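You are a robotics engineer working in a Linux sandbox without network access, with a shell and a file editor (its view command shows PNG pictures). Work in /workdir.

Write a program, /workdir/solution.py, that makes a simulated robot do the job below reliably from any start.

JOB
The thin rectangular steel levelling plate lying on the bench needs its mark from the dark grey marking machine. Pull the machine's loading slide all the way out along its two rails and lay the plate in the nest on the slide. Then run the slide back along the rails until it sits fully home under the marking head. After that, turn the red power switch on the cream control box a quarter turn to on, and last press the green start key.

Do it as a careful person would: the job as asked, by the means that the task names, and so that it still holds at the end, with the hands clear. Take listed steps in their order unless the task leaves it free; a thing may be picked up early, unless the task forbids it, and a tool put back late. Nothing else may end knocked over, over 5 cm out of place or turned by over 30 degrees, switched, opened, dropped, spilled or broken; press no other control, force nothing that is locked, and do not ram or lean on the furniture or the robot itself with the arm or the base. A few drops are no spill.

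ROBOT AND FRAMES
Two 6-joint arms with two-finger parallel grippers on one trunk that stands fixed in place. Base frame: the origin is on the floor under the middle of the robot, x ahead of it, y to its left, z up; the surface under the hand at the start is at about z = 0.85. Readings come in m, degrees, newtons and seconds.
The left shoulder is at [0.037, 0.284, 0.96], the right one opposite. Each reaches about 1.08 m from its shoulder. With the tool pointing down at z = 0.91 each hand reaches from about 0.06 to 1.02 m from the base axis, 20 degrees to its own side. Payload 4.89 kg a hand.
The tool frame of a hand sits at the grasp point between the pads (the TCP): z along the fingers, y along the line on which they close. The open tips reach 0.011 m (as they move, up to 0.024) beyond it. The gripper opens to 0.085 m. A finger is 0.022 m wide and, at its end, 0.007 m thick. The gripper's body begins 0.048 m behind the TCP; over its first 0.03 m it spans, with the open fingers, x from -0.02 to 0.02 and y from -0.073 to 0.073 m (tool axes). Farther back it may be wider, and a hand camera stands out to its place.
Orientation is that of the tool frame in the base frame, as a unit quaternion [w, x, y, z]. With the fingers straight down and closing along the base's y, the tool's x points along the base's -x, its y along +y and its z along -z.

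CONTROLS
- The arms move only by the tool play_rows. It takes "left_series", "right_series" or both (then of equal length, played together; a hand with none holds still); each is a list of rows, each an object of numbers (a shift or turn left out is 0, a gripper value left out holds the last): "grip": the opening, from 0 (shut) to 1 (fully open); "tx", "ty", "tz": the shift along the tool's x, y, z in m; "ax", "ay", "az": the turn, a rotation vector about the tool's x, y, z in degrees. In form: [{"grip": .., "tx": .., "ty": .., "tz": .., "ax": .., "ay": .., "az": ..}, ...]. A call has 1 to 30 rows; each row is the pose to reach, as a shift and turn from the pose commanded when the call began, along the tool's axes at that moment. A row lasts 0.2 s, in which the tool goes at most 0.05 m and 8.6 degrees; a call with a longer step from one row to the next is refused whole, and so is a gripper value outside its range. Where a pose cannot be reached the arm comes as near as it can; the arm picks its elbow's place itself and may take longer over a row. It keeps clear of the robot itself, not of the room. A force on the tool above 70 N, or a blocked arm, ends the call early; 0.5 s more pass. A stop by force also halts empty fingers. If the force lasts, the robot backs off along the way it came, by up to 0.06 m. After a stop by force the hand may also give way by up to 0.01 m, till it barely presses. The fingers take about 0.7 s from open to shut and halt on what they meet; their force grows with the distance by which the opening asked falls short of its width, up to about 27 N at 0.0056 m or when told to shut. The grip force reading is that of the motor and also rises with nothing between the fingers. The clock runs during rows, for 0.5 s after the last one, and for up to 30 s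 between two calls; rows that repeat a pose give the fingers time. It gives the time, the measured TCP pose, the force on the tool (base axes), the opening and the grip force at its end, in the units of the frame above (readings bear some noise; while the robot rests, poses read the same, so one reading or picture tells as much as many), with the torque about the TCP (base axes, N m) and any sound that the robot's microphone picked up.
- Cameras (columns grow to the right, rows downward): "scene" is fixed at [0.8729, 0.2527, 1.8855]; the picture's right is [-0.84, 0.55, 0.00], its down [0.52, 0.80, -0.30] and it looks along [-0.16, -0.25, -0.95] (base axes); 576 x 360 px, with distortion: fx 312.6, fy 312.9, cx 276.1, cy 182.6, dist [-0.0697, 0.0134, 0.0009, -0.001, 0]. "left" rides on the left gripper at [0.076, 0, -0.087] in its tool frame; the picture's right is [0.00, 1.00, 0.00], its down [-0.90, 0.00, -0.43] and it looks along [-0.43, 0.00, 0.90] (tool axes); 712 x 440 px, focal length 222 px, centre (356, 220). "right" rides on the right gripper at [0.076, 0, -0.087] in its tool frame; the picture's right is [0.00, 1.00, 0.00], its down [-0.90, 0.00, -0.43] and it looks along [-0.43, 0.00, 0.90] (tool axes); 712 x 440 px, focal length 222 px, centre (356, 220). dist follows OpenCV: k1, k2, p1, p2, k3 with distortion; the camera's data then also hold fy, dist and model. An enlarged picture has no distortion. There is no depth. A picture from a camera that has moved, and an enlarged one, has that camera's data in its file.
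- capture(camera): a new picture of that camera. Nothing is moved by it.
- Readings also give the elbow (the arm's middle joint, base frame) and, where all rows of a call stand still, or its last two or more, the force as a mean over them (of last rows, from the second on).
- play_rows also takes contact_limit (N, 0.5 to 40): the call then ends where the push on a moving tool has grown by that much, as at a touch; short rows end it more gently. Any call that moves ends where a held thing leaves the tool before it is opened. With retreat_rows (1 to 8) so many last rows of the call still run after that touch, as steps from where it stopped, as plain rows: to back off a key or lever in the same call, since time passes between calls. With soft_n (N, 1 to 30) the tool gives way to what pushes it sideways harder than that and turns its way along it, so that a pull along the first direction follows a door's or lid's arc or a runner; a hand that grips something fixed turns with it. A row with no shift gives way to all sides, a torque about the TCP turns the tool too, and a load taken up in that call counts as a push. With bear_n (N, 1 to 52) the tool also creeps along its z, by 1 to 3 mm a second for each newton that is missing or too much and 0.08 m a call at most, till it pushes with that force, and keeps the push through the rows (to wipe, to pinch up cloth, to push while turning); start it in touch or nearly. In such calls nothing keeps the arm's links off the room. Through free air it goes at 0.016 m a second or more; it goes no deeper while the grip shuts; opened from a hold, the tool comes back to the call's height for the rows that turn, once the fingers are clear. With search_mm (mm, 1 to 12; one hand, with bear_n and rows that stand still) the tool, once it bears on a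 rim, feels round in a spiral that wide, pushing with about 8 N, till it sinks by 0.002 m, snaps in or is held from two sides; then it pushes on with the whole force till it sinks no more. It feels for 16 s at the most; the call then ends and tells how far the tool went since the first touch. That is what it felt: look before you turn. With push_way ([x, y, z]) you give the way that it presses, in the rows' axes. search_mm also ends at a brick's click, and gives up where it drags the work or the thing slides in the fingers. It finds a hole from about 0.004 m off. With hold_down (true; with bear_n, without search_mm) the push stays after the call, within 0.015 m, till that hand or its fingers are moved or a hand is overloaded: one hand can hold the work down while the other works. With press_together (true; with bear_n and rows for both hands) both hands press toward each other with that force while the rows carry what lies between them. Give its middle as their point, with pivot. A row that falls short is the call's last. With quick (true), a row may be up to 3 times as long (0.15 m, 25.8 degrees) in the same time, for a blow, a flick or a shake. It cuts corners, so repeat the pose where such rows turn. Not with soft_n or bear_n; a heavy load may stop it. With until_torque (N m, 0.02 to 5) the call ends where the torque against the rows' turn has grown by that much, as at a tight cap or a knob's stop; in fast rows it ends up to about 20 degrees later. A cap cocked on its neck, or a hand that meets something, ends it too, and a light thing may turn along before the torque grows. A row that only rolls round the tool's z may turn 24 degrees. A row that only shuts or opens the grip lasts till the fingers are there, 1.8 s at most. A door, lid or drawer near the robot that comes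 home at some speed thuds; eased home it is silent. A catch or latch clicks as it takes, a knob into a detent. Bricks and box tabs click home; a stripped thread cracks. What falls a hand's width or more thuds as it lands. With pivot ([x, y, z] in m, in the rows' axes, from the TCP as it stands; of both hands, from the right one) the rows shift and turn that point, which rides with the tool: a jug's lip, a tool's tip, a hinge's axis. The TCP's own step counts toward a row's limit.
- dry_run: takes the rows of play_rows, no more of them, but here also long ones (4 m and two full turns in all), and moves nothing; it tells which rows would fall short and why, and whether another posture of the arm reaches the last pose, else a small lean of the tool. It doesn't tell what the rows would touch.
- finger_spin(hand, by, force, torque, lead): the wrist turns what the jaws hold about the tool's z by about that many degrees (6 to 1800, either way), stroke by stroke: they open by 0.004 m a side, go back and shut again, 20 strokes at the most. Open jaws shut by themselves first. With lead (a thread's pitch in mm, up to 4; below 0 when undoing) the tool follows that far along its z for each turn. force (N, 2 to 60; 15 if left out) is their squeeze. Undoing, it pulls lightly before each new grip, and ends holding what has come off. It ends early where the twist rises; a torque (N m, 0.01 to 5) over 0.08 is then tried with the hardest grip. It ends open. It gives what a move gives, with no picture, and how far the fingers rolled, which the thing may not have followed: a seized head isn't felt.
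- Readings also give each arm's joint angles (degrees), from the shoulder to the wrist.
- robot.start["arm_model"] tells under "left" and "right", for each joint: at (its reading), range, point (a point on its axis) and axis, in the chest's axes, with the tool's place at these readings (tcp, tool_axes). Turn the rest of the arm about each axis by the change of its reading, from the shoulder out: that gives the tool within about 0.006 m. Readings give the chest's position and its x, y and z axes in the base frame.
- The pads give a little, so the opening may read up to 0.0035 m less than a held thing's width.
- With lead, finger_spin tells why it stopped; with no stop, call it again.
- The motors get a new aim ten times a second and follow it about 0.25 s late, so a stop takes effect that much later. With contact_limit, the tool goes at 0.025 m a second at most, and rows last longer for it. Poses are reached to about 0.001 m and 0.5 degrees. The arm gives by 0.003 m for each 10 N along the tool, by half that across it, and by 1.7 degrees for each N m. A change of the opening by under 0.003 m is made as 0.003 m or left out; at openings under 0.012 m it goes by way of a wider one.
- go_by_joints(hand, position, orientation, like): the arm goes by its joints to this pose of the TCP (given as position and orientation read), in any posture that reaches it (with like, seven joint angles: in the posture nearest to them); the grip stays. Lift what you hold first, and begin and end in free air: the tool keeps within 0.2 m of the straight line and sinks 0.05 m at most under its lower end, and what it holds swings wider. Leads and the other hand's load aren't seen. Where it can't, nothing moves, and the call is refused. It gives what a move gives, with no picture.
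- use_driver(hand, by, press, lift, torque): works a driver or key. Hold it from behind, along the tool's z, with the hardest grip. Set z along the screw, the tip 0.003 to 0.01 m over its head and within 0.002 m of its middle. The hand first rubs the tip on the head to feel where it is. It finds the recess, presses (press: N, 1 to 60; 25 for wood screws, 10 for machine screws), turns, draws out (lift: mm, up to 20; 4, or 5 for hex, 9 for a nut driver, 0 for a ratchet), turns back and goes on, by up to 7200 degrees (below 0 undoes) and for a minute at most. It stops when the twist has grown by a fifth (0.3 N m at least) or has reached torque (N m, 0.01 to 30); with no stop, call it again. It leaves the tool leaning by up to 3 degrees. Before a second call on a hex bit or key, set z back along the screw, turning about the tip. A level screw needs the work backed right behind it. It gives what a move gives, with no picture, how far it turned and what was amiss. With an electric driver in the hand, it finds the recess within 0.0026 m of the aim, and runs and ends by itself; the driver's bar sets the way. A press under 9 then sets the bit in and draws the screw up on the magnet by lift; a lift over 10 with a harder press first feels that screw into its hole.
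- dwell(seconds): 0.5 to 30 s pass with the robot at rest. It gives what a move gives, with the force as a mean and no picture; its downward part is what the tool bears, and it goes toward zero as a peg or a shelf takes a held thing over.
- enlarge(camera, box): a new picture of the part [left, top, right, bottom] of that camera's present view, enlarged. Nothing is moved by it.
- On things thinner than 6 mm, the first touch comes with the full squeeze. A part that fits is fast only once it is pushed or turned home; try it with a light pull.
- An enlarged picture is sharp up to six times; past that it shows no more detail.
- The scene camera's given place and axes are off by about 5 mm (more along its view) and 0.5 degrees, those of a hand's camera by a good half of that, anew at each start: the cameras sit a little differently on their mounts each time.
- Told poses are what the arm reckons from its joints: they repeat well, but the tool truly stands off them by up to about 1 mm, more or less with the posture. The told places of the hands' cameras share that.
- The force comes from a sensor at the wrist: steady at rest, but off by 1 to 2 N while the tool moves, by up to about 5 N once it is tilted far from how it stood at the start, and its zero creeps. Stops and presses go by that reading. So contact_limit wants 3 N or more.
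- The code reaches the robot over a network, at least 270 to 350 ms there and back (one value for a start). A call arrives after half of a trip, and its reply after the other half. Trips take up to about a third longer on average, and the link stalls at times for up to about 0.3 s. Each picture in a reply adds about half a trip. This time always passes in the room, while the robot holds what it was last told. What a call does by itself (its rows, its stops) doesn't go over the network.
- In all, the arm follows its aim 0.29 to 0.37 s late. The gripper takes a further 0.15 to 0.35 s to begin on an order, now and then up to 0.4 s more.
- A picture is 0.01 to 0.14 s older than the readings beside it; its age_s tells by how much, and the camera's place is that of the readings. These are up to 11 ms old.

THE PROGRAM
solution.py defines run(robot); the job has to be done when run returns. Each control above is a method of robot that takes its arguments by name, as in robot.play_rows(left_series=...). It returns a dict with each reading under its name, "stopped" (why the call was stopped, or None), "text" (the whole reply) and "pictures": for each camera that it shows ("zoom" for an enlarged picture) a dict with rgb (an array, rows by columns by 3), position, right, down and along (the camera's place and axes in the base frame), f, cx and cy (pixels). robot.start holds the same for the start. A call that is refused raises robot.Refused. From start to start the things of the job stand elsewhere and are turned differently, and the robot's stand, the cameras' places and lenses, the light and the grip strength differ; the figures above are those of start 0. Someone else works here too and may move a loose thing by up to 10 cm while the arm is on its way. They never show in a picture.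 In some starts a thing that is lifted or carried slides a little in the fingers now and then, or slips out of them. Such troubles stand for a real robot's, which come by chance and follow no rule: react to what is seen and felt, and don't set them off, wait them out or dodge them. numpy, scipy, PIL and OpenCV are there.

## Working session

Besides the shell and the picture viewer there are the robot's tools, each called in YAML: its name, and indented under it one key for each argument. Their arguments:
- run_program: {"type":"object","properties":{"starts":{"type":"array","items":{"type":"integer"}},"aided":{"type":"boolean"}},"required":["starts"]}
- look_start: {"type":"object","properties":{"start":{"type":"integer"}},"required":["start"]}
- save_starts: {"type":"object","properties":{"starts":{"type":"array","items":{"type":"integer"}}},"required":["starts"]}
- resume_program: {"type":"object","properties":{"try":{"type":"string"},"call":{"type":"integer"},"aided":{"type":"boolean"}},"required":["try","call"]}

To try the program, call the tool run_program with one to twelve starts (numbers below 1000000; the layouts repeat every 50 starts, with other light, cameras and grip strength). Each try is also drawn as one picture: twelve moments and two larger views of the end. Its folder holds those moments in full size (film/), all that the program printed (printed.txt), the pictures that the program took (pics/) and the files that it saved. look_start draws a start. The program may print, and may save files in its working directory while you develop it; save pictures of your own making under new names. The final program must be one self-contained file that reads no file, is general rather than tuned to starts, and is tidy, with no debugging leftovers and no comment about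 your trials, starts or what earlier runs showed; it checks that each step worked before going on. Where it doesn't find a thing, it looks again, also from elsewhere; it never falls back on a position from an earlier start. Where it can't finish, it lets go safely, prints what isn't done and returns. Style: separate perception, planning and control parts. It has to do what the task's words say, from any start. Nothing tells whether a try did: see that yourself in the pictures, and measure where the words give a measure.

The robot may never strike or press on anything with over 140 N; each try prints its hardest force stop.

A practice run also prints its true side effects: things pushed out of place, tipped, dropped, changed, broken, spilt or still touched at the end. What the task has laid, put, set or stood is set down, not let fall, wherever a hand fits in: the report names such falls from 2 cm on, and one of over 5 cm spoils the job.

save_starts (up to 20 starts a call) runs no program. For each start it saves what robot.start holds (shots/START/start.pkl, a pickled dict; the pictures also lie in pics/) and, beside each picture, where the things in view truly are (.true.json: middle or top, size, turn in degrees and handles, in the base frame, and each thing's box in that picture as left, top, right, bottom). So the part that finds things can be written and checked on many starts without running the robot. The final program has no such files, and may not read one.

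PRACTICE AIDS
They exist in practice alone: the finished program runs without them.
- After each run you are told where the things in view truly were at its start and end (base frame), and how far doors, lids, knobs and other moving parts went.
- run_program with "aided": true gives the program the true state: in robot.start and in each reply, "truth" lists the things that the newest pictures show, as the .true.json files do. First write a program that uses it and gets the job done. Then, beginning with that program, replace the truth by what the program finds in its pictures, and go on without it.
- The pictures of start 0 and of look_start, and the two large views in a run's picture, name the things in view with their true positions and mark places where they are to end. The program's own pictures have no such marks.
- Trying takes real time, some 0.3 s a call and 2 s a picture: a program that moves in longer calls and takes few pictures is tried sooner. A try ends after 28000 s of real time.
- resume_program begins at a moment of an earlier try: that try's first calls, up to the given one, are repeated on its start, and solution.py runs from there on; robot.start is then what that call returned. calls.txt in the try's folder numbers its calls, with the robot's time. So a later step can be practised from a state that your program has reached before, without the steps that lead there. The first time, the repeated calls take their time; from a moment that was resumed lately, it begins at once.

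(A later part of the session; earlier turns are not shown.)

View /workdir/runs/028_start38/film.png

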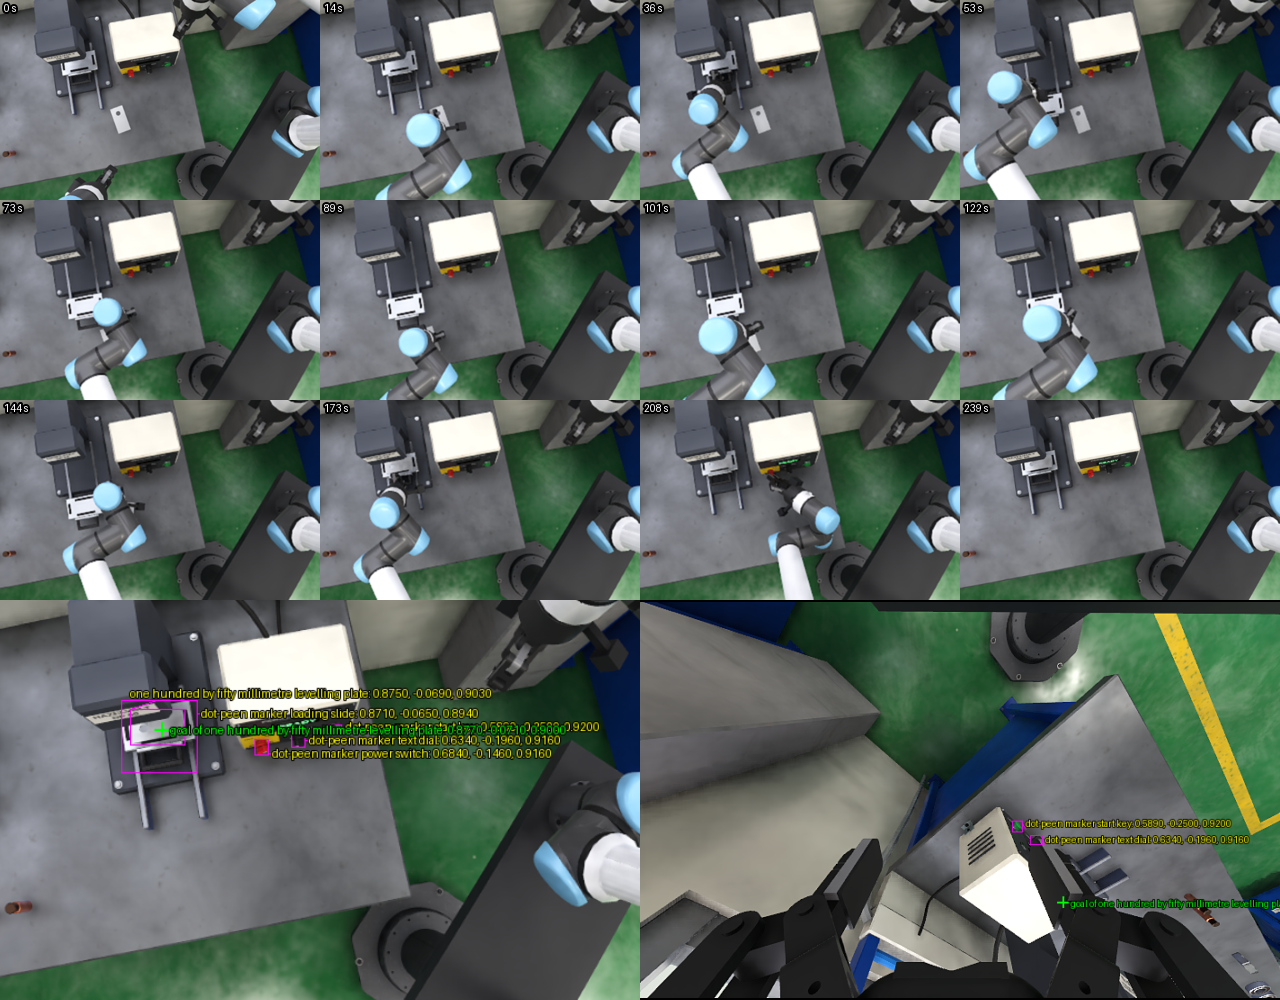

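```bash
cd /workdir; cat > dev/seq.py <<'E'
import sys,glob,cv2,numpy as np
rows=[]
for r in sys.argv[2:]:
    d='/workdir/runs/'+r
    calls=[(int(l.split()[0]),l.split()[1]) for l in open(d+'/calls.txt') if l.split()[3] in('capture','enlarge')]
    fs=sorted(x for x in glob.glob(d+'/pics/*.png') if '/000_' not in x)
    ims=[]
    for (n,t),f in list(zip(calls,fs))[4:-4]:
        im=cv2.resize(cv2.imread(f),(256,158),interpolation=cv2.INTER_AREA)
        cv2.putText(im,f'{r[-2:]} #{n}',(3,14),0,0.5,(0,255,255),1); ims.append(im)
    while len(ims)%7: ims.append(ims[0]*0)
    rows+=[np.hstack(ims[k:k+7]) for k in range(0,len(ims),7)]
cv2.imwrite(sys.argv[1],np.vstack(rows))
E
python3 dev/seq.py dev/m1.png 028_start38 028_start39; python3 dev/seq.py dev/m2.png 028_start32 028_start33 028_start37
for s in 30 31 32 33 34 35 36 37 38 39; do echo -n "$s: "; awk '{print $4}' runs/028_start$s/calls.txt | sed 's/play_rows/./;s/enlarge/E/;s/capture/C/' | tr -d '\n'; echo; done
```

```text
30: ....CE.E.E.C............E..E.....E...E......E...........E.EE............EE.........
31: ....CE.E.E.C............E..E.....E...E......E...........E.EE............EE.........
32: ....CE.E.E.C........C............E...E.....E...E......E...........E.EE............EE........
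33: ....CEEE.E.E.C........C............E..E.....E...E......E...........E.EE............EE.........
34: ....CE.E.E.C............E..E.....E...E.........E...........E.EE............EE.........
35: ....CE.E.E.C............E...E.....E...E.......E...........E.EE............EE.........
36: ....CE.E.E.C............E..E.....E..E.......E...........E.EE............EE........
37: ....CE.E.E.C........C............E..E.....E...E.......E...........E.EE............EE........
38: ....CE.E.E.C............E...E.........C..E.....E.....C..E.....E.....C..E.....E...E......E...........E.EE............EE.........
39: ....CE.E.E.C........C............E...E.....E.....C..E.....E..E.......E...........E.EE............EE........
```

View /workdir/dev/m1.png

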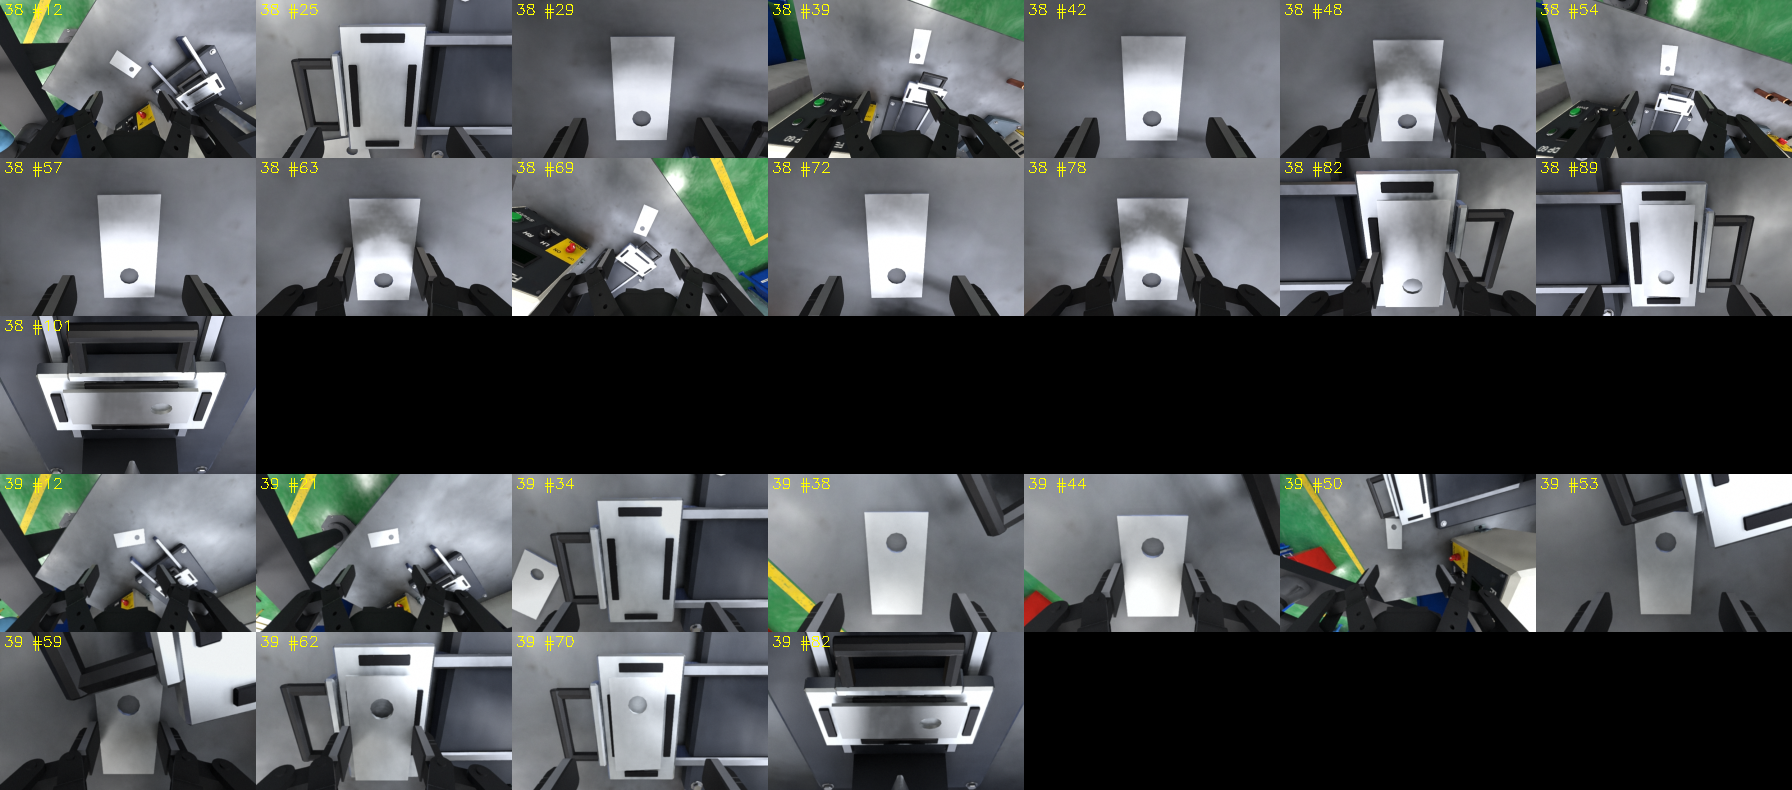

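View /workdir/dev/m2.png

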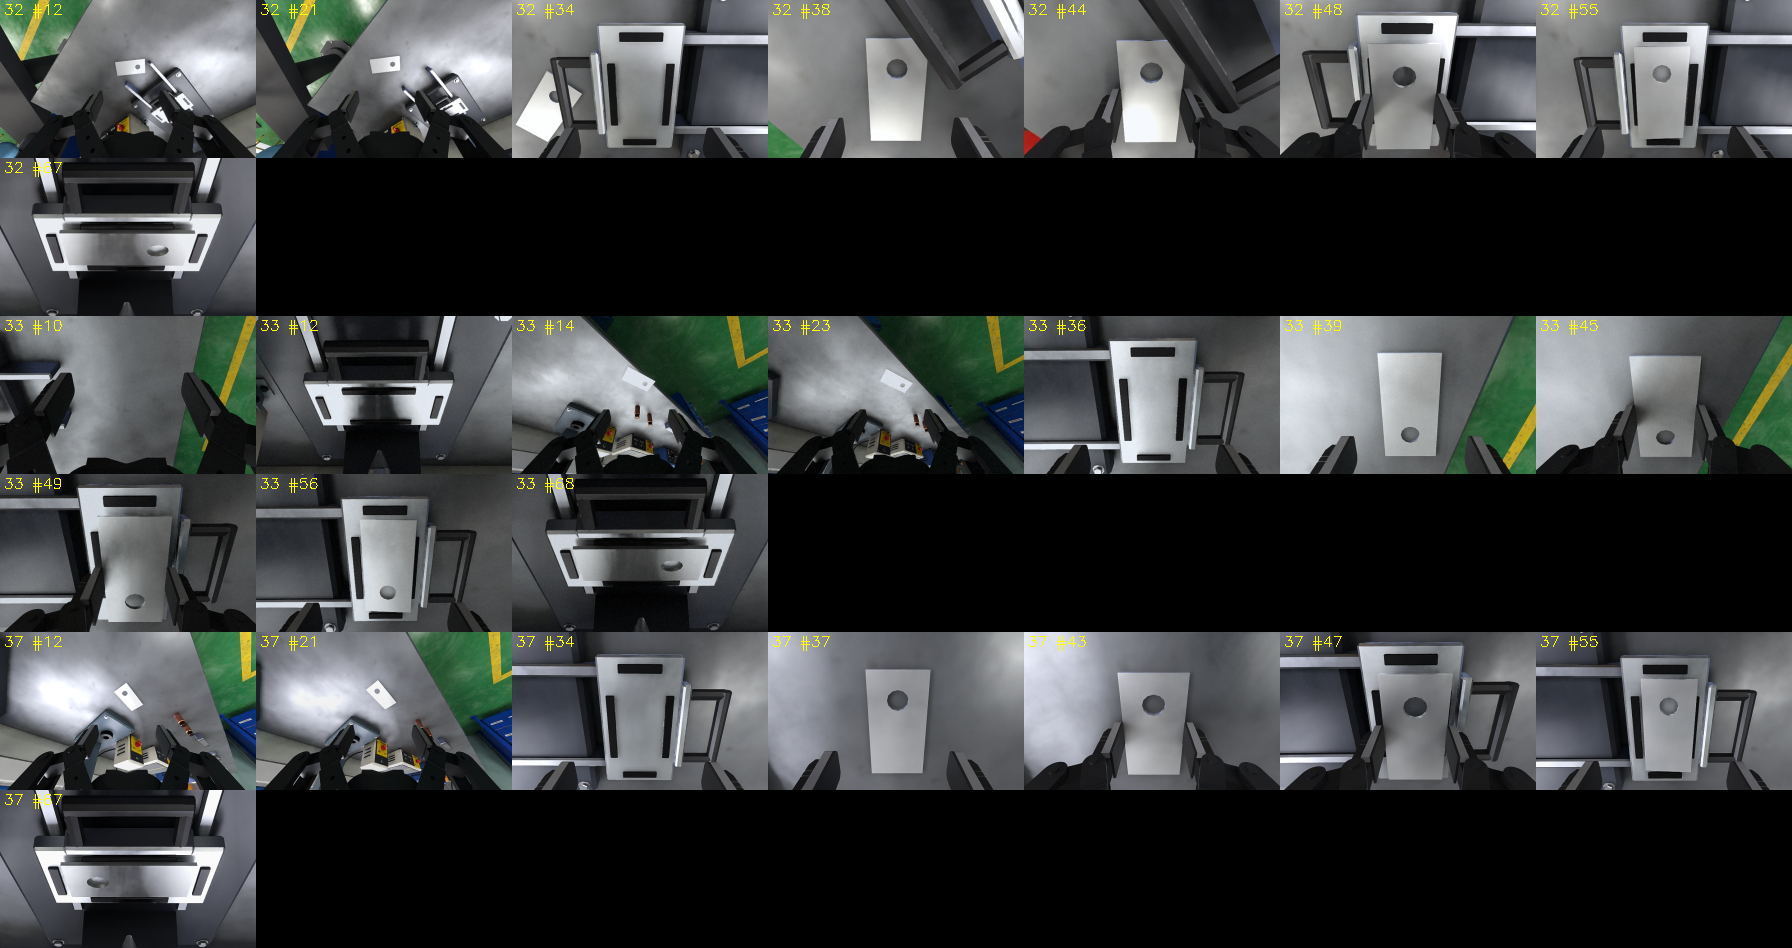

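run_program:
  starts: [40,41,42,43,44,45,46,47,48,49]

```text
start 40: the program ran to its end; ended at 173 s after 86 calls; force stops 0; side effects: none; picture: runs/029_start40/film.png
truly, at the start (base frame, m): dot-peen marker loading slide middle [0.871, -0.065, 0.894], slid to 0.0 (shut 0.0, open 0.17); one hundred by fifty millimetre levelling plate middle [0.827, 0.32, 0.851], turned -1.0 degrees; dot-peen marker power switch middle [0.684, -0.146, 0.916], turned to 0.0 degrees (shut 0.0, open 90.0); dot-peen marker start key middle [0.589, -0.25, 0.92], slid to -0.0 (shut 0.0, open 0.005); dot-peen marker text dial middle [0.634, -0.196, 0.916], turned to -0.0 degrees (shut 0.0, open 90.0); mushroomed electrode middle [0.912, 0.375, 0.88], turned -135.0 degrees
truly, at the end (base frame, m): dot-peen marker loading slide middle [0.871, -0.065, 0.894], slid to 0.0 (shut 0.0, open 0.17); one hundred by fifty millimetre levelling plate middle [0.874, -0.068, 0.903], turned 45.0 degrees; dot-peen marker power switch middle [0.684, -0.146, 0.916], turned to 90.0 degrees (shut 0.0, open 90.0); dot-peen marker start key middle [0.589, -0.25, 0.92], slid to -0.0 (shut 0.0, open 0.005); dot-peen marker text dial middle [0.634, -0.196, 0.916], turned to -0.0 degrees (shut 0.0, open 90.0)
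truly, parts that move: dot-peen marker loading slide slides from 0 (shut) to 170 (open) mm: 0 at the start, 0 to 170 on the way, 0 at the end; dot-peen marker power switch turns from 0 (shut) to 90 (open) degrees: 0 at the start, 0 to 90 on the way, 90 at the end; dot-peen marker start key slides from 0 (shut) to 5 (open) mm: -0 at the start, -0 to 4.4 on the way, -0 at the end; dot-peen marker text dial turns from 0 (shut) to 90 (open) degrees: -0 at the start, -0 to -0 on the way, -0 at the end; caps drawer slides from 0 (shut) to 464 (open) mm: 0 at the start, 0 to 0 on the way, 0 at the end; bushes drawer slides from 0 (shut) to 464 (open) mm: 0 at the start, 0 to 0 on the way, 0 at the end; dot-peen marker stylus slides from 0 (shut) to 47 (open) mm: 0 at the start, 0 to 0 on the way, 0 at the end; tip dresser dressing head slides from 0 (shut) to 112 (open) mm: -0 at the start, -0 to -0 on the way, -0 at the end
The plate is loaded, the power is on and the start key has been pressed.

start 41: the program ran to its end; ended at 201 s after 102 calls; force stops 0; side effects: none; picture: runs/029_start41/film.png
truly, at the start (base frame, m): dot-peen marker loading slide middle [0.871, -0.065, 0.894], slid to 0.0 (shut 0.0, open 0.17); one hundred by fifty millimetre levelling plate middle [0.66, 0.114, 0.851], turned -166.0 degrees; dot-peen marker marking nest top [0.877, -0.071, 0.9], turned -135.0 degrees; dot-peen marker power switch middle [0.684, -0.146, 0.916], turned to 0.0 degrees (shut 0.0, open 90.0); dot-peen marker start key middle [0.589, -0.25, 0.92], slid to -0.0 (shut 0.0, open 0.005); dot-peen marker text dial middle [0.634, -0.196, 0.916], turned to -0.0 degrees (shut 0.0, open 90.0); dot-peen marker stylus middle [0.877, -0.071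, 1.046], slid to 0.0 (shut 0.0, open 0.047); mushroomed electrode middle [0.884, 0.346, 0.88], turned -135.0 degrees; caps drawer middle [0.704, 0.004, 0.688], slid to 0.0 (shut 0.0, open 0.464)
truly, at the end (base frame, m): dot-peen marker loading slide middle [0.871, -0.065, 0.894], slid to 0.0 (shut 0.0, open 0.17); one hundred by fifty millimetre levelling plate middle [0.874, -0.069, 0.903], turned -135.0 degrees; dot-peen marker marking nest top [0.877, -0.071, 0.9], turned -135.0 degrees; dot-peen marker power switch middle [0.684, -0.146, 0.916], turned to 90.0 degrees (shut 0.0, open 90.0); dot-peen marker start key middle [0.589, -0.25, 0.92], slid to -0.0 (shut 0.0, open 0.005); dot-peen marker text dial middle [0.634, -0.196, 0.916], turned to -0.0 degrees (shut 0.0, open 90.0)
truly, parts that move: dot-peen marker loading slide slides from 0 (shut) to 170 (open) mm: 0 at the start, 0 to 170 on the way, 0 at the end; dot-peen marker power switch turns from 0 (shut) to 90 (open) degrees: 0 at the start, 0 to 90 on the way, 90 at the end; dot-peen marker start key slides from 0 (shut) to 5 (open) mm: -0 at the start, -0 to 4.4 on the way, -0 at the end; dot-peen marker text dial turns from 0 (shut) to 90 (open) degrees: -0 at the start, -0 to -0 on the way, -0 at the end; dot-peen marker stylus slides from 0 (shut) to 47 (open) mm: 0 at the start, 0 to 45.6 on the way, 0.3 at the end; caps drawer slides from 0 (shut) to 464 (open) mm: 0 at the start, 0 to 0 on the way, 0 at the end; bushes drawer slides from 0 (shut) to 464 (open) mm: 0 at the start, 0 to 0 on the way, 0 at the end
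The plate is loaded, the power is on and the start key has been pressed.

start 42: the program ran to its end; ended at 190 s after 92 calls; force stops 0; side effects: none; picture: runs/029_start42/film.png
truly, at the start (base frame, m): dot-peen marker loading slide middle [0.906, -0.029, 0.894], slid to 0.0 (shut 0.0, open 0.17); one hundred by fifty millimetre levelling plate middle [0.962, 0.305, 0.851], turned 81.0 degrees; dot-peen marker marking nest top [0.912, -0.035, 0.9], turned -135.0 degrees; dot-peen marker power switch middle [0.719, -0.111, 0.916], turned to 0.0 degrees (shut 0.0, open 90.0); dot-peen marker start key middle [0.624, -0.214, 0.92], slid to -0.0 (shut 0.0, open 0.005); dot-peen marker text dial middle [0.669, -0.16, 0.916], turned to -0.0 degrees (shut 0.0, open 90.0)
truly, at the end (base frame, m): dot-peen marker loading slide middle [0.906, -0.029, 0.894], slid to 0.0 (shut 0.0, open 0.17); one hundred by fifty millimetre levelling plate middle [0.91, -0.034, 0.903], turned 45.0 degrees; dot-peen marker marking nest top [0.912, -0.035, 0.9], turned -135.0 degrees; dot-peen marker power switch middle [0.719, -0.111, 0.916], turned to 90.0 degrees (shut 0.0, open 90.0); dot-peen marker start key middle [0.624, -0.214, 0.92], slid to -0.0 (shut 0.0, open 0.005)
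truly, parts that move: dot-peen marker loading slide slides from 0 (shut) to 170 (open) mm: 0 at the start, 0 to 170 on the way, 0 at the end; dot-peen marker power switch turns from 0 (shut) to 90 (open) degrees: 0 at the start, 0 to 90 on the way, 90 at the end; dot-peen marker start key slides from 0 (shut) to 5 (open) mm: -0 at the start, -0 to 4.1 on the way, -0 at the end; dot-peen marker text dial turns from 0 (shut) to 90 (open) degrees: -0 at the start, -0 to -0 on the way, -0 at the end; caps drawer slides from 0 (shut) to 464 (open) mm: 0 at the start, 0 to 0 on the way, 0 at the end; bushes drawer slides from 0 (shut) to 464 (open) mm: 0 at the start, 0 to 0 on the way, 0 at the end; dot-peen marker stylus slides from 0 (shut) to 47 (open) mm: 0 at the start, 0 to 0 on the way, 0 at the end; tip dresser power switch turns from 0 (shut) to 90 (open) degrees: 0 at the start, 0 to 0 on the way, 0 at the end
The plate is loaded, the power is on and the start key has been pressed.

start 43: the program ran to its end; ended at 185 s after 91 calls; force stops 0; side effects: none; picture: runs/029_start43/film.png
truly, at the start (base frame, m): dot-peen marker loading slide middle [0.906, -0.029, 0.894], slid to 0.0 (shut 0.0, open 0.17); one hundred by fifty millimetre levelling plate middle [0.981, 0.383, 0.851], turned -107.0 degrees; dot-peen marker marking nest top [0.912, -0.035, 0.9], turned -135.0 degrees; dot-peen marker power switch middle [0.719, -0.111, 0.916], turned to 0.0 degrees (shut 0.0, open 90.0); dot-peen marker start key middle [0.624, -0.214, 0.92], slid to -0.0 (shut 0.0, open 0.005); dot-peen marker text dial middle [0.669, -0.16, 0.916], turned to -0.0 degrees (shut 0.0, open 90.0)
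truly, at the end (base frame, m): dot-peen marker loading slide middle [0.906, -0.029, 0.894], slid to 0.0 (shut 0.0, open 0.17); one hundred by fifty millimetre levelling plate middle [0.91, -0.033, 0.903], turned -135.0 degrees; dot-peen marker marking nest top [0.912, -0.035, 0.9], turned -135.0 degrees; dot-peen marker power switch middle [0.719, -0.111, 0.916], turned to 90.0 degrees (shut 0.0, open 90.0)
truly, parts that move: dot-peen marker loading slide slides from 0 (shut) to 170 (open) mm: 0 at the start, 0 to 170 on the way, 0 at the end; dot-peen marker power switch turns from 0 (shut) to 90 (open) degrees: 0 at the start, 0 to 90 on the way, 90 at the end; dot-peen marker start key slides from 0 (shut) to 5 (open) mm: -0 at the start, -0 to 4 on the way, -0 at the end; dot-peen marker text dial turns from 0 (shut) to 90 (open) degrees: -0 at the start, -0 to -0 on the way, -0 at the end; caps drawer slides from 0 (shut) to 464 (open) mm: 0 at the start, 0 to 0 on the way, 0 at the end; bushes drawer slides from 0 (shut) to 464 (open) mm: 0 at the start, 0 to 0 on the way, 0 at the end; dot-peen marker stylus slides from 0 (shut) to 47 (open) mm: 0 at the start, 0 to 0 on the way, 0 at the end; tip dresser dressing head slides from 0 (shut) to 112 (open) mm: -0 at the start, -0 to -0 on the way, -0 at the end
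The plate is loaded, the power is on and the start key has been pressed.

start 44: the program ran to its end; ended at 170 s after 85 calls; force stops 0; side effects: none; picture: runs/029_start44/film.png
truly, at the start (base frame, m): dot-peen marker loading slide middle [0.835, -0.029, 0.894], slid to 0.0 (shut 0.0, open 0.17); one hundred by fifty millimetre levelling plate middle [0.699, 0.258, 0.851], turned -160.0 degrees; dot-peen marker marking nest top [0.841, -0.035, 0.9], turned -135.0 degrees; dot-peen marker power switch middle [0.648, -0.111, 0.916], turned to 0.0 degrees (shut 0.0, open 90.0); dot-peen marker start key middle [0.554, -0.214, 0.92], slid to -0.0 (shut 0.0, open 0.005); dot-peen marker text dial middle [0.599, -0.16, 0.916], turned to -0.0 degrees (shut 0.0, open 90.0); dot-peen marker stylus middle [0.841, -0.035, 1.046], slid to 0.0 (shut 0.0, open 0.047)
truly, at the end (base frame, m): dot-peen marker loading slide middle [0.835, -0.029, 0.894], slid to 0.0 (shut 0.0, open 0.17); one hundred by fifty millimetre levelling plate middle [0.84, -0.034, 0.903], turned -135.0 degrees; dot-peen marker marking nest top [0.841, -0.035, 0.9], turned -135.0 degrees; dot-peen marker power switch middle [0.648, -0.111, 0.916], turned to 90.0 degrees (shut 0.0, open 90.0); dot-peen marker start key middle [0.554, -0.214, 0.92], slid to -0.0 (shut 0.0, open 0.005); dot-peen marker text dial middle [0.599, -0.16, 0.916], turned to -0.0 degrees (shut 0.0, open 90.0)
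truly, parts that move: dot-peen marker loading slide slides from 0 (shut) to 170 (open) mm: 0 at the start, 0 to 170 on the way, 0 at the end; dot-peen marker power switch turns from 0 (shut) to 90 (open) degrees: 0 at the start, 0 to 90 on the way, 90 at the end; dot-peen marker start key slides from 0 (shut) to 5 (open) mm: -0 at the start, -0 to 4.5 on the way, -0 at the end; dot-peen marker text dial turns from 0 (shut) to 90 (open) degrees: -0 at the start, -0 to -0 on the way, -0 at the end; dot-peen marker stylus slides from 0 (shut) to 47 (open) mm: 0 at the start, 0 to 45.6 on the way, 45.6 at the end; caps drawer slides from 0 (shut) to 464 (open) mm: 0 at the start, 0 to 0 on the way, 0 at the end; bushes drawer slides from 0 (shut) to 464 (open) mm: 0 at the start, 0 to 0 on the way, 0 at the end
The plate is loaded, the power is on and the start key has been pressed.

start 45: the program ran to its end; ended at 205 s after 109 calls; force stops 0; side effects: none; picture: runs/029_start45/film.png
truly, at the start (base frame, m): dot-peen marker loading slide middle [0.871, -0.065, 0.894], slid to 0.0 (shut 0.0, open 0.17); one hundred by fifty millimetre levelling plate middle [0.773, 0.183, 0.851], turned 68.0 degrees; dot-peen marker marking nest top [0.877, -0.071, 0.9], turned -135.0 degrees; dot-peen marker power switch middle [0.684, -0.146, 0.916], turned to 0.0 degrees (shut 0.0, open 90.0); dot-peen marker start key middle [0.589, -0.25, 0.92], slid to -0.0 (shut 0.0, open 0.005); dot-peen marker text dial middle [0.634, -0.196, 0.916], turned to -0.0 degrees (shut 0.0, open 90.0); dot-peen marker stylus middle [0.877, -0.071, 1.046], slid to 0.0 (shut 0.0, open 0.047)
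truly, at the end (base frame, m): dot-peen marker loading slide middle [0.871, -0.065, 0.894], slid to 0.0 (shut 0.0, open 0.17); one hundred by fifty millimetre levelling plate middle [0.876, -0.069, 0.903], turned -135.0 degrees; dot-peen marker marking nest top [0.877, -0.071, 0.9], turned -135.0 degrees; dot-peen marker power switch middle [0.684, -0.146, 0.916], turned to 90.0 degrees (shut 0.0, open 90.0); dot-peen marker start key middle [0.589, -0.25, 0.92], slid to -0.0 (shut 0.0, open 0.005); dot-peen marker text dial middle [0.634, -0.196, 0.916], turned to -0.0 degrees (shut 0.0, open 90.0)
truly, parts that move: dot-peen marker loading slide slides from 0 (shut) to 170 (open) mm: 0 at the start, 0 to 170 on the way, 0 at the end; dot-peen marker power switch turns from 0 (shut) to 90 (open) degrees: 0 at the start, 0 to 90 on the way, 90 at the end; dot-peen marker start key slides from 0 (shut) to 5 (open) mm: -0 at the start, -0 to 4.3 on the way, -0 at the end; dot-peen marker text dial turns from 0 (shut) to 90 (open) degrees: -0 at the start, -0 to -0 on the way, -0 at the end; dot-peen marker stylus slides from 0 (shut) to 47 (open) mm: 0 at the start, 0 to 45.6 on the way, 0.3 at the end; caps drawer slides from 0 (shut) to 464 (open) mm: 0 at the start, 0 to 0 on the way, 0 at the end; bushes drawer slides from 0 (shut) to 464 (open) mm: 0 at the start, 0 to 0 on the way, 0 at the end
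The plate is loaded, the power is on and the start key has been pressed.

start 46: the program ran to its end; ended at 200 s after 95 calls; force stops 0; side effects: none; picture: runs/029_start46/film.png
truly, at the start (base frame, m): dot-peen marker loading slide middle [0.871, 0.006, 0.894], slid to 0.0 (shut 0.0, open 0.17); one hundred by fifty millimetre levelling plate middle [1.013, 0.496, 0.851], turned -29.0 degrees; dot-peen marker marking nest top [0.877, 0.0, 0.9], turned -135.0 degrees; dot-peen marker power switch middle [0.684, -0.076, 0.916], turned to 0.0 degrees (shut 0.0, open 90.0); dot-peen marker start key middle [0.589, -0.179, 0.92], slid to -0.0 (shut 0.0, open 0.005); dot-peen marker text dial middle [0.634, -0.125, 0.916], turned to -0.0 degrees (shut 0.0, open 90.0)
truly, at the end (base frame, m): dot-peen marker loading slide middle [0.871, 0.006, 0.894], slid to 0.0 (shut 0.0, open 0.17); one hundred by fifty millimetre levelling plate middle [0.874, 0.002, 0.903], turned -135.0 degrees; dot-peen marker marking nest top [0.877, 0.0, 0.9], turned -135.0 degrees; dot-peen marker power switch middle [0.684, -0.076, 0.916], turned to 90.0 degrees (shut 0.0, open 90.0); dot-peen marker start key middle [0.589, -0.179, 0.92], slid to -0.0 (shut 0.0, open 0.005)
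truly, parts that move: dot-peen marker loading slide slides from 0 (shut) to 170 (open) mm: 0 at the start, 0 to 170 on the way, 0 at the end; dot-peen marker power switch turns from 0 (shut) to 90 (open) degrees: 0 at the start, 0 to 90 on the way, 90 at the end; dot-peen marker start key slides from 0 (shut) to 5 (open) mm: -0 at the start, -0 to 4.5 on the way, -0 at the end; dot-peen marker text dial turns from 0 (shut) to 90 (open) degrees: -0 at the start, -0 to -0 on the way, -0 at the end; caps drawer slides from 0 (shut) to 464 (open) mm: 0 at the start, 0 to 0 on the way, 0 at the end; dot-peen marker stylus slides from 0 (shut) to 47 (open) mm: 0 at the start, 0 to 0 on the way, 0 at the end; bushes drawer slides from 0 (shut) to 464 (open) mm: 0 at the start, 0 to 0 on the way, 0 at the end; tip dresser power switch turns from 0 (shut) to 90 (open) degrees: 0 at the start, 0 to 0 on the way, 0 at the end
The plate is loaded, the power is on and the start key has been pressed.

start 47: the program ran to its end; ended at 212 s after 107 calls; force stops 0; side effects: none; picture: runs/029_start47/film.png
truly, at the start (base frame, m): dot-peen marker loading slide middle [0.871, -0.065, 0.894], slid to 0.0 (shut 0.0, open 0.17); one hundred by fifty millimetre levelling plate middle [0.972, 0.477, 0.851], turned 118.0 degrees; dot-peen marker marking nest top [0.877, -0.071, 0.9], turned -135.0 degrees; dot-peen marker power switch middle [0.684, -0.146, 0.916], turned to 0.0 degrees (shut 0.0, open 90.0); dot-peen marker start key middle [0.589, -0.25, 0.92], slid to -0.0 (shut 0.0, open 0.005); dot-peen marker text dial middle [0.634, -0.196, 0.916], turned to -0.0 degrees (shut 0.0, open 90.0); dot-peen marker stylus middle [0.877, -0.071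, 1.046], slid to 0.0 (shut 0.0, open 0.047)
truly, at the end (base frame, m): dot-peen marker loading slide middle [0.871, -0.065, 0.894], slid to 0.0 (shut 0.0, open 0.17); one hundred by fifty millimetre levelling plate middle [0.875, -0.069, 0.903], turned 45.0 degrees; dot-peen marker marking nest top [0.877, -0.071, 0.9], turned -135.0 degrees; dot-peen marker power switch middle [0.684, -0.146, 0.916], turned to 90.0 degrees (shut 0.0, open 90.0); dot-peen marker start key middle [0.589, -0.25, 0.92], slid to -0.0 (shut 0.0, open 0.005); dot-peen marker text dial middle [0.634, -0.196, 0.916], turned to -0.0 degrees (shut 0.0, open 90.0)
truly, parts that move: dot-peen marker loading slide slides from 0 (shut) to 170 (open) mm: 0 at the start, 0 to 170 on the way, 0 at the end; dot-peen marker power switch turns from 0 (shut) to 90 (open) degrees: 0 at the start, 0 to 90 on the way, 90 at the end; dot-peen marker start key slides from 0 (shut) to 5 (open) mm: -0 at the start, -0 to 4.3 on the way, -0 at the end; dot-peen marker text dial turns from 0 (shut) to 90 (open) degrees: -0 at the start, -0 to -0 on the way, -0 at the end; dot-peen marker stylus slides from 0 (shut) to 47 (open) mm: 0 at the start, 0 to 45.6 on the way, 0.3 at the end; caps drawer slides from 0 (shut) to 464 (open) mm: 0 at the start, 0 to 0 on the way, 0 at the end; bushes drawer slides from 0 (shut) to 464 (open) mm: 0 at the start, 0 to 0 on the way, 0 at the end; tip dresser power switch turns from 0 (shut) to 90 (open) degrees: 0 at the start, 0 to 0 on the way, 0 at the end
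The plate is loaded, the power is on and the start key has been pressed.

start 48: the program ran to its end; ended at 168 s after 85 calls; force stops 0; side effects: none; picture: runs/029_start48/film.png
truly, at the start (base frame, m): dot-peen marker loading slide middle [0.871, 0.006, 0.894], slid to 0.0 (shut 0.0, open 0.17); one hundred by fifty millimetre levelling plate middle [0.863, 0.461, 0.851], turned -125.0 degrees; dot-peen marker marking nest top [0.877, 0.0, 0.9], turned -135.0 degrees; dot-peen marker power switch middle [0.684, -0.076, 0.916], turned to 0.0 degrees (shut 0.0, open 90.0); dot-peen marker start key middle [0.589, -0.179, 0.92], slid to -0.0 (shut 0.0, open 0.005); dot-peen marker text dial middle [0.634, -0.125, 0.916], turned to -0.0 degrees (shut 0.0, open 90.0); dot-peen marker stylus middle [0.877, 0.0, 1.046], slid to 0.0 (shut 0.0, open 0.047)
truly, at the end (base frame, m): dot-peen marker loading slide middle [0.871, 0.006, 0.894], slid to 0.0 (shut 0.0, open 0.17); one hundred by fifty millimetre levelling plate middle [0.875, 0.002, 0.903], turned -135.0 degrees; dot-peen marker marking nest top [0.877, 0.0, 0.9], turned -135.0 degrees; dot-peen marker power switch middle [0.684, -0.076, 0.916], turned to 90.0 degrees (shut 0.0, open 90.0); dot-peen marker start key middle [0.589, -0.179, 0.92], slid to -0.0 (shut 0.0, open 0.005)
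truly, parts that move: dot-peen marker loading slide slides from 0 (shut) to 170 (open) mm: 0 at the start, 0 to 170 on the way, 0 at the end; dot-peen marker power switch turns from 0 (shut) to 90 (open) degrees: 0 at the start, 0 to 90 on the way, 90 at the end; dot-peen marker start key slides from 0 (shut) to 5 (open) mm: -0 at the start, -0 to 4.1 on the way, -0 at the end; dot-peen marker text dial turns from 0 (shut) to 90 (open) degrees: -0 at the start, -0 to -0 on the way, -0 at the end; dot-peen marker stylus slides from 0 (shut) to 47 (open) mm: 0 at the start, 0 to 45.6 on the way, 45.6 at the end; caps drawer slides from 0 (shut) to 464 (open) mm: 0 at the start, 0 to 0 on the way, 0 at the end; bushes drawer slides from 0 (shut) to 464 (open) mm: 0 at the start, 0 to 0 on the way, 0 at the end; tip dresser dressing head slides from 0 (shut) to 112 (open) mm: -0 at the start, -0 to -0 on the way, -0 at the end
The plate is loaded, the power is on and the start key has been pressed.

start 49: the program ran to its end; ended at 193 s after 93 calls; force stops 0; side effects: none; picture: runs/029_start49/film.png
truly, at the start (base frame, m): dot-peen marker loading slide middle [0.906, -0.029, 0.894], slid to 0.0 (shut 0.0, open 0.17); one hundred by fifty millimetre levelling plate middle [0.818, 0.224, 0.851], turned 28.0 degrees; dot-peen marker marking nest top [0.912, -0.035, 0.9], turned -135.0 degrees; dot-peen marker power switch middle [0.719, -0.111, 0.916], turned to 0.0 degrees (shut 0.0, open 90.0); dot-peen marker start key middle [0.624, -0.214, 0.92], slid to -0.0 (shut 0.0, open 0.005); dot-peen marker text dial middle [0.669, -0.16, 0.916], turned to -0.0 degrees (shut 0.0, open 90.0); mushroomed electrode middle [0.954, 0.416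, 0.88], turned -135.0 degrees; dot-peen marker stylus middle [0.912, -0.035, 1.046], slid to 0.0 (shut 0.0, open 0.047); mushroomed electrode middle [1.01, 0.473, 0.88], turned -135.0 degrees
truly, at the end (base frame, m): dot-peen marker loading slide middle [0.906, -0.029, 0.894], slid to 0.0 (shut 0.0, open 0.17); one hundred by fifty millimetre levelling plate middle [0.911, -0.034, 0.903], turned 45.0 degrees; dot-peen marker marking nest top [0.912, -0.035, 0.9], turned -135.0 degrees; dot-peen marker power switch middle [0.719, -0.111, 0.916], turned to 90.0 degrees (shut 0.0, open 90.0); dot-peen marker start key middle [0.624, -0.214, 0.92], slid to -0.0 (shut 0.0, open 0.005)
truly, parts that move: dot-peen marker loading slide slides from 0 (shut) to 170 (open) mm: 0 at the start, 0 to 170 on the way, 0 at the end; dot-peen marker power switch turns from 0 (shut) to 90 (open) degrees: 0 at the start, 0 to 90 on the way, 90 at the end; dot-peen marker start key slides from 0 (shut) to 5 (open) mm: -0 at the start, -0 to 4.5 on the way, -0 at the end; dot-peen marker text dial turns from 0 (shut) to 90 (open) degrees: -0 at the start, -0 to -0 on the way, -0 at the end; dot-peen marker stylus slides from 0 (shut) to 47 (open) mm: 0 at the start, 0 to 0 on the way, 0 at the end; caps drawer slides from 0 (shut) to 464 (open) mm: 0 at the start, 0 to 0 on the way, 0 at the end; bushes drawer slides from 0 (shut) to 464 (open) mm: 0 at the start, 0 to 0 on the way, 0 at the end; tip dresser power switch turns from 0 (shut) to 90 (open) degrees: 0 at the start, 0 to 0 on the way, 0 at the end
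The plate is loaded, the power is on and the start key has been pressed.
```

```bash
cd /workdir; for s in 40 41 42 43 44 45 46 47 48 49; do echo -n "$s: "; awk '{print $4}' runs/029_start$s/calls.txt | sed 's/play_rows/./;s/enlarge/E/;s/capture/C/' | tr -d '\n'; echo; done; python3 dev/seq.py dev/m1.png 029_start41 029_start45 029_start47
python3 - <<'E'
import glob,cv2,numpy as np
ims=[]
for d in sorted(glob.glob('/workdir/runs/02[89]_start*')):
    fs=sorted(x for x in glob.glob(d+'/pics/*.png') if '/000_' not in x)
    a=cv2.resize(cv2.imread(fs[-5]),(240,148),interpolation=cv2.INTER_AREA); b=cv2.resize(cv2.imread(fs[-2]),(240,148),interpolation=cv2.INTER_AREA)
    im=np.hstack([a,b]); cv2.putText(im,d[-2:],(3,14),0,0.5,(0,255,255),1); ims.append(im)
cv2.imwrite('/workdir/dev/m2.png',np.vstack([np.hstack(ims[k:k+4]) for k in range(0,20,4)]))
E
md5sum solution.py runs/028_start30/solution.py runs/029_start49/solution.py
```

```text
40: ....CE.E.E.C............E...E.....E...E........E...........E.EE............EE.........
41: ....CE.E.E.C........C........C............E...E.....E..E.......E...........E.EE............EE.........
42: ....CE.E.E.C........C............E..E.....E...E.......E...........E.EE............EE........
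43: ....CE.E.E.C........C............E..E.....E...E......E...........E.EE............EE........
44: ....CE.E.E.C............E...E.....E..E.........E...........E.EE............EE........
45: ....CE.E.E.C............E..E..C........C..E.....E..E.......E........E.E...........E.EE............EE.........
46: ....CE.E.E.C........C............E..E.....E....E.........E...........E.EE............EE........
47: ....CE.E.E.C........C............E..E.....E.....C..E.....E...E......E...........E.EE............EE.........
48: ....CE.E.E.C............E..E.....E...E.........E...........E.EE............EE........
49: ....CE.E.E.C.C.C.C.C.C............E...E.....E..E......E............E.EE............EE........
8c0501df97f1455b39e8a11e5c8461f0  solution.py
8c0501df97f1455b39e8a11e5c8461f0  runs/028_start30/solution.py
8c0501df97f1455b39e8a11e5c8461f0  runs/029_start49/solution.py
```

View /workdir/dev/m1.png

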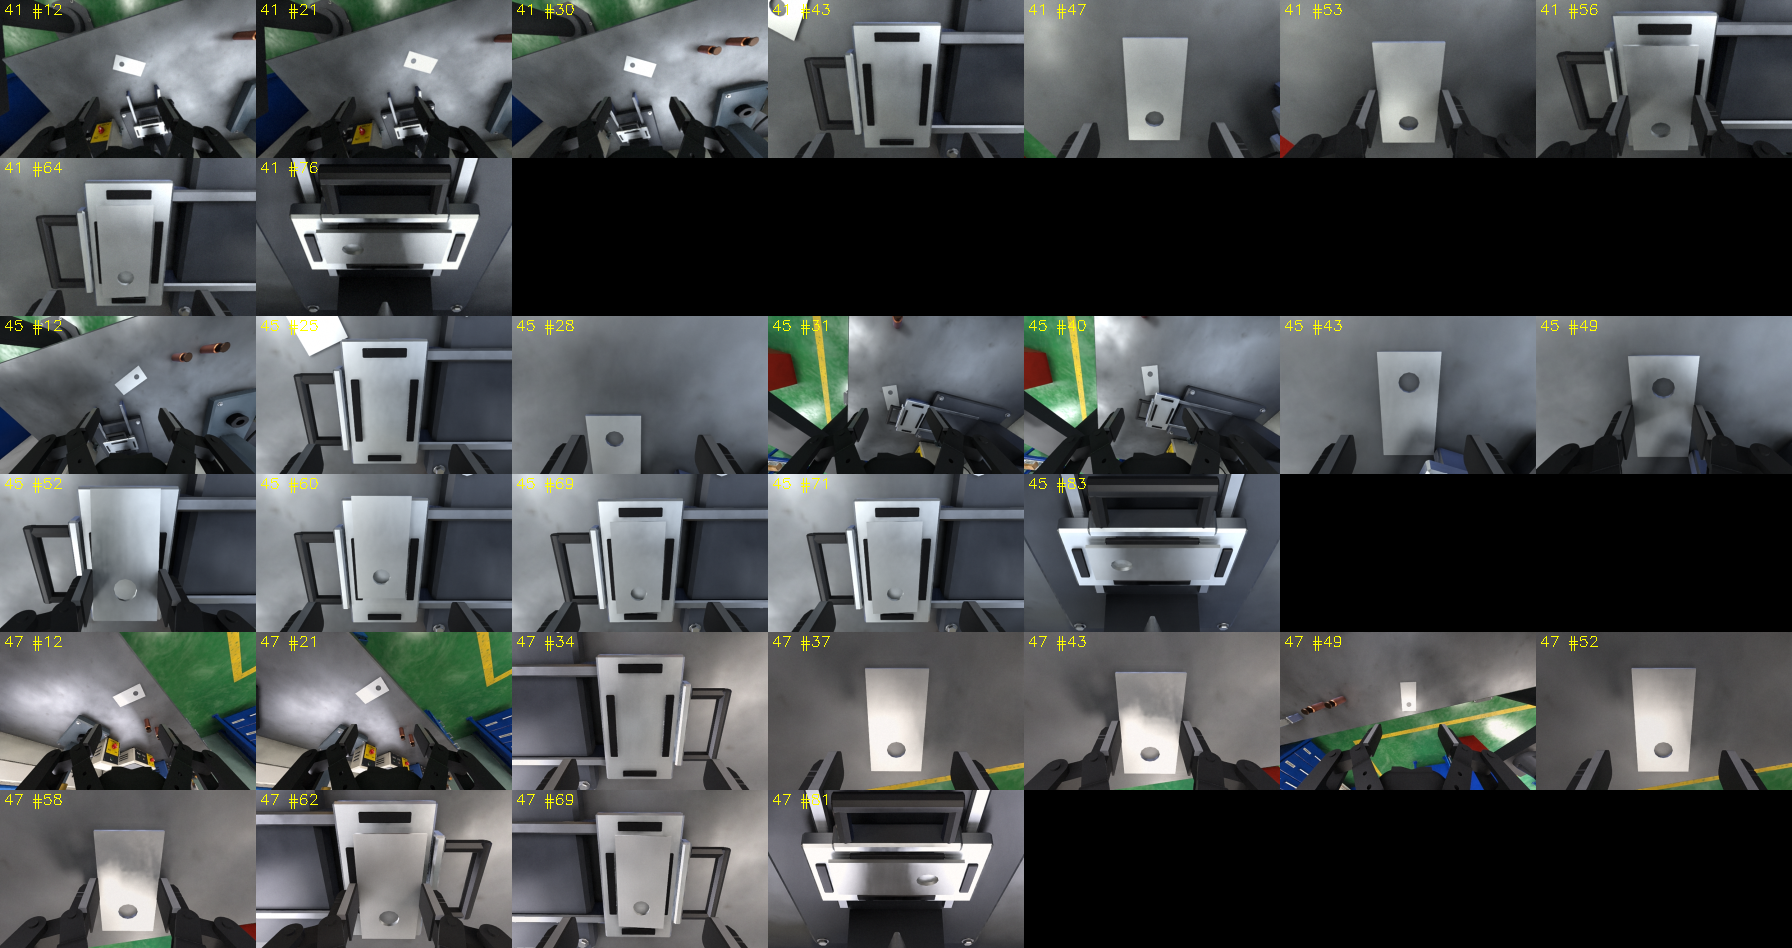

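View /workdir/dev/m2.png

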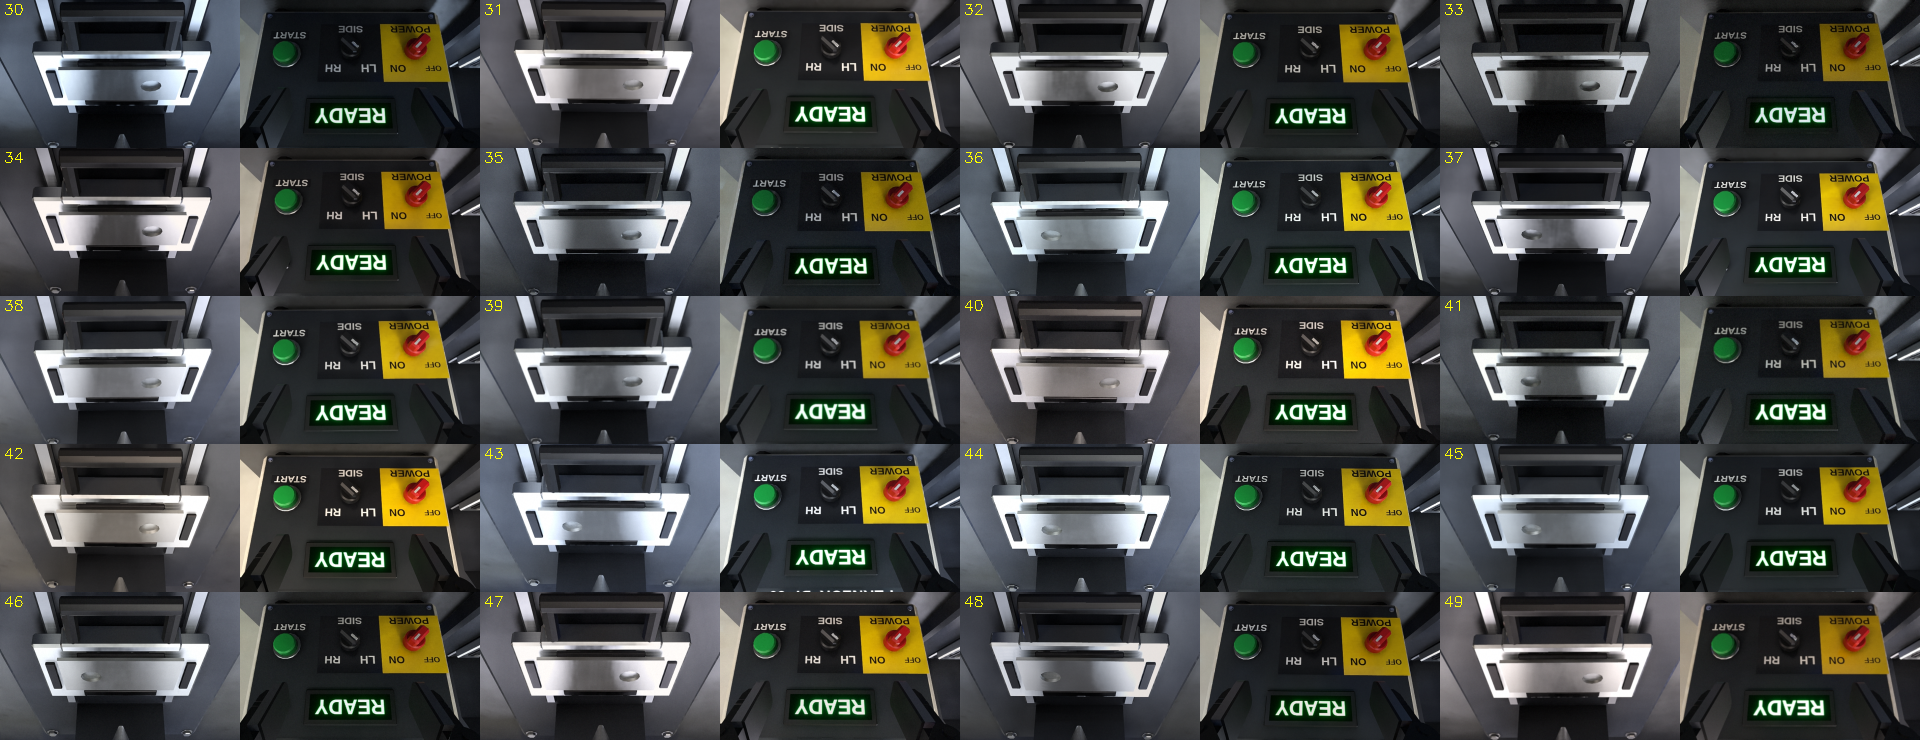

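```bash
cd /workdir; python3 - <<'E'
import glob,cv2,numpy as np
d='/workdir/runs/029_start49'
fs=sorted(x for x in glob.glob(d+'/pics/*.png') if '/000_' not in x); print(fs[:12])
ims=[cv2.resize(cv2.imread(f),(600,371)) for f in fs[4:10]]
cv2.imwrite('/workdir/dev/m1.png',np.vstack([np.hstack(ims[k:k+3]) for k in (0,3)]))
E
```

```text
['/workdir/runs/029_start49/pics/006_scene.png', '/workdir/runs/029_start49/pics/007_zoom.png', '/workdir/runs/029_start49/pics/010_zoom.png', '/workdir/runs/029_start49/pics/013_zoom.png', '/workdir/runs/029_start49/pics/015_left.png', '/workdir/runs/029_start49/pics/018_scene.png', '/workdir/runs/029_start49/pics/020_left.png', '/workdir/runs/029_start49/pics/023_left.png', '/workdir/runs/029_start49/pics/026_left.png', '/workdir/runs/029_start49/pics/029_left.png', '/workdir/runs/029_start49/pics/046_zoom.png', '/workdir/runs/029_start49/pics/051_zoom.png']
```

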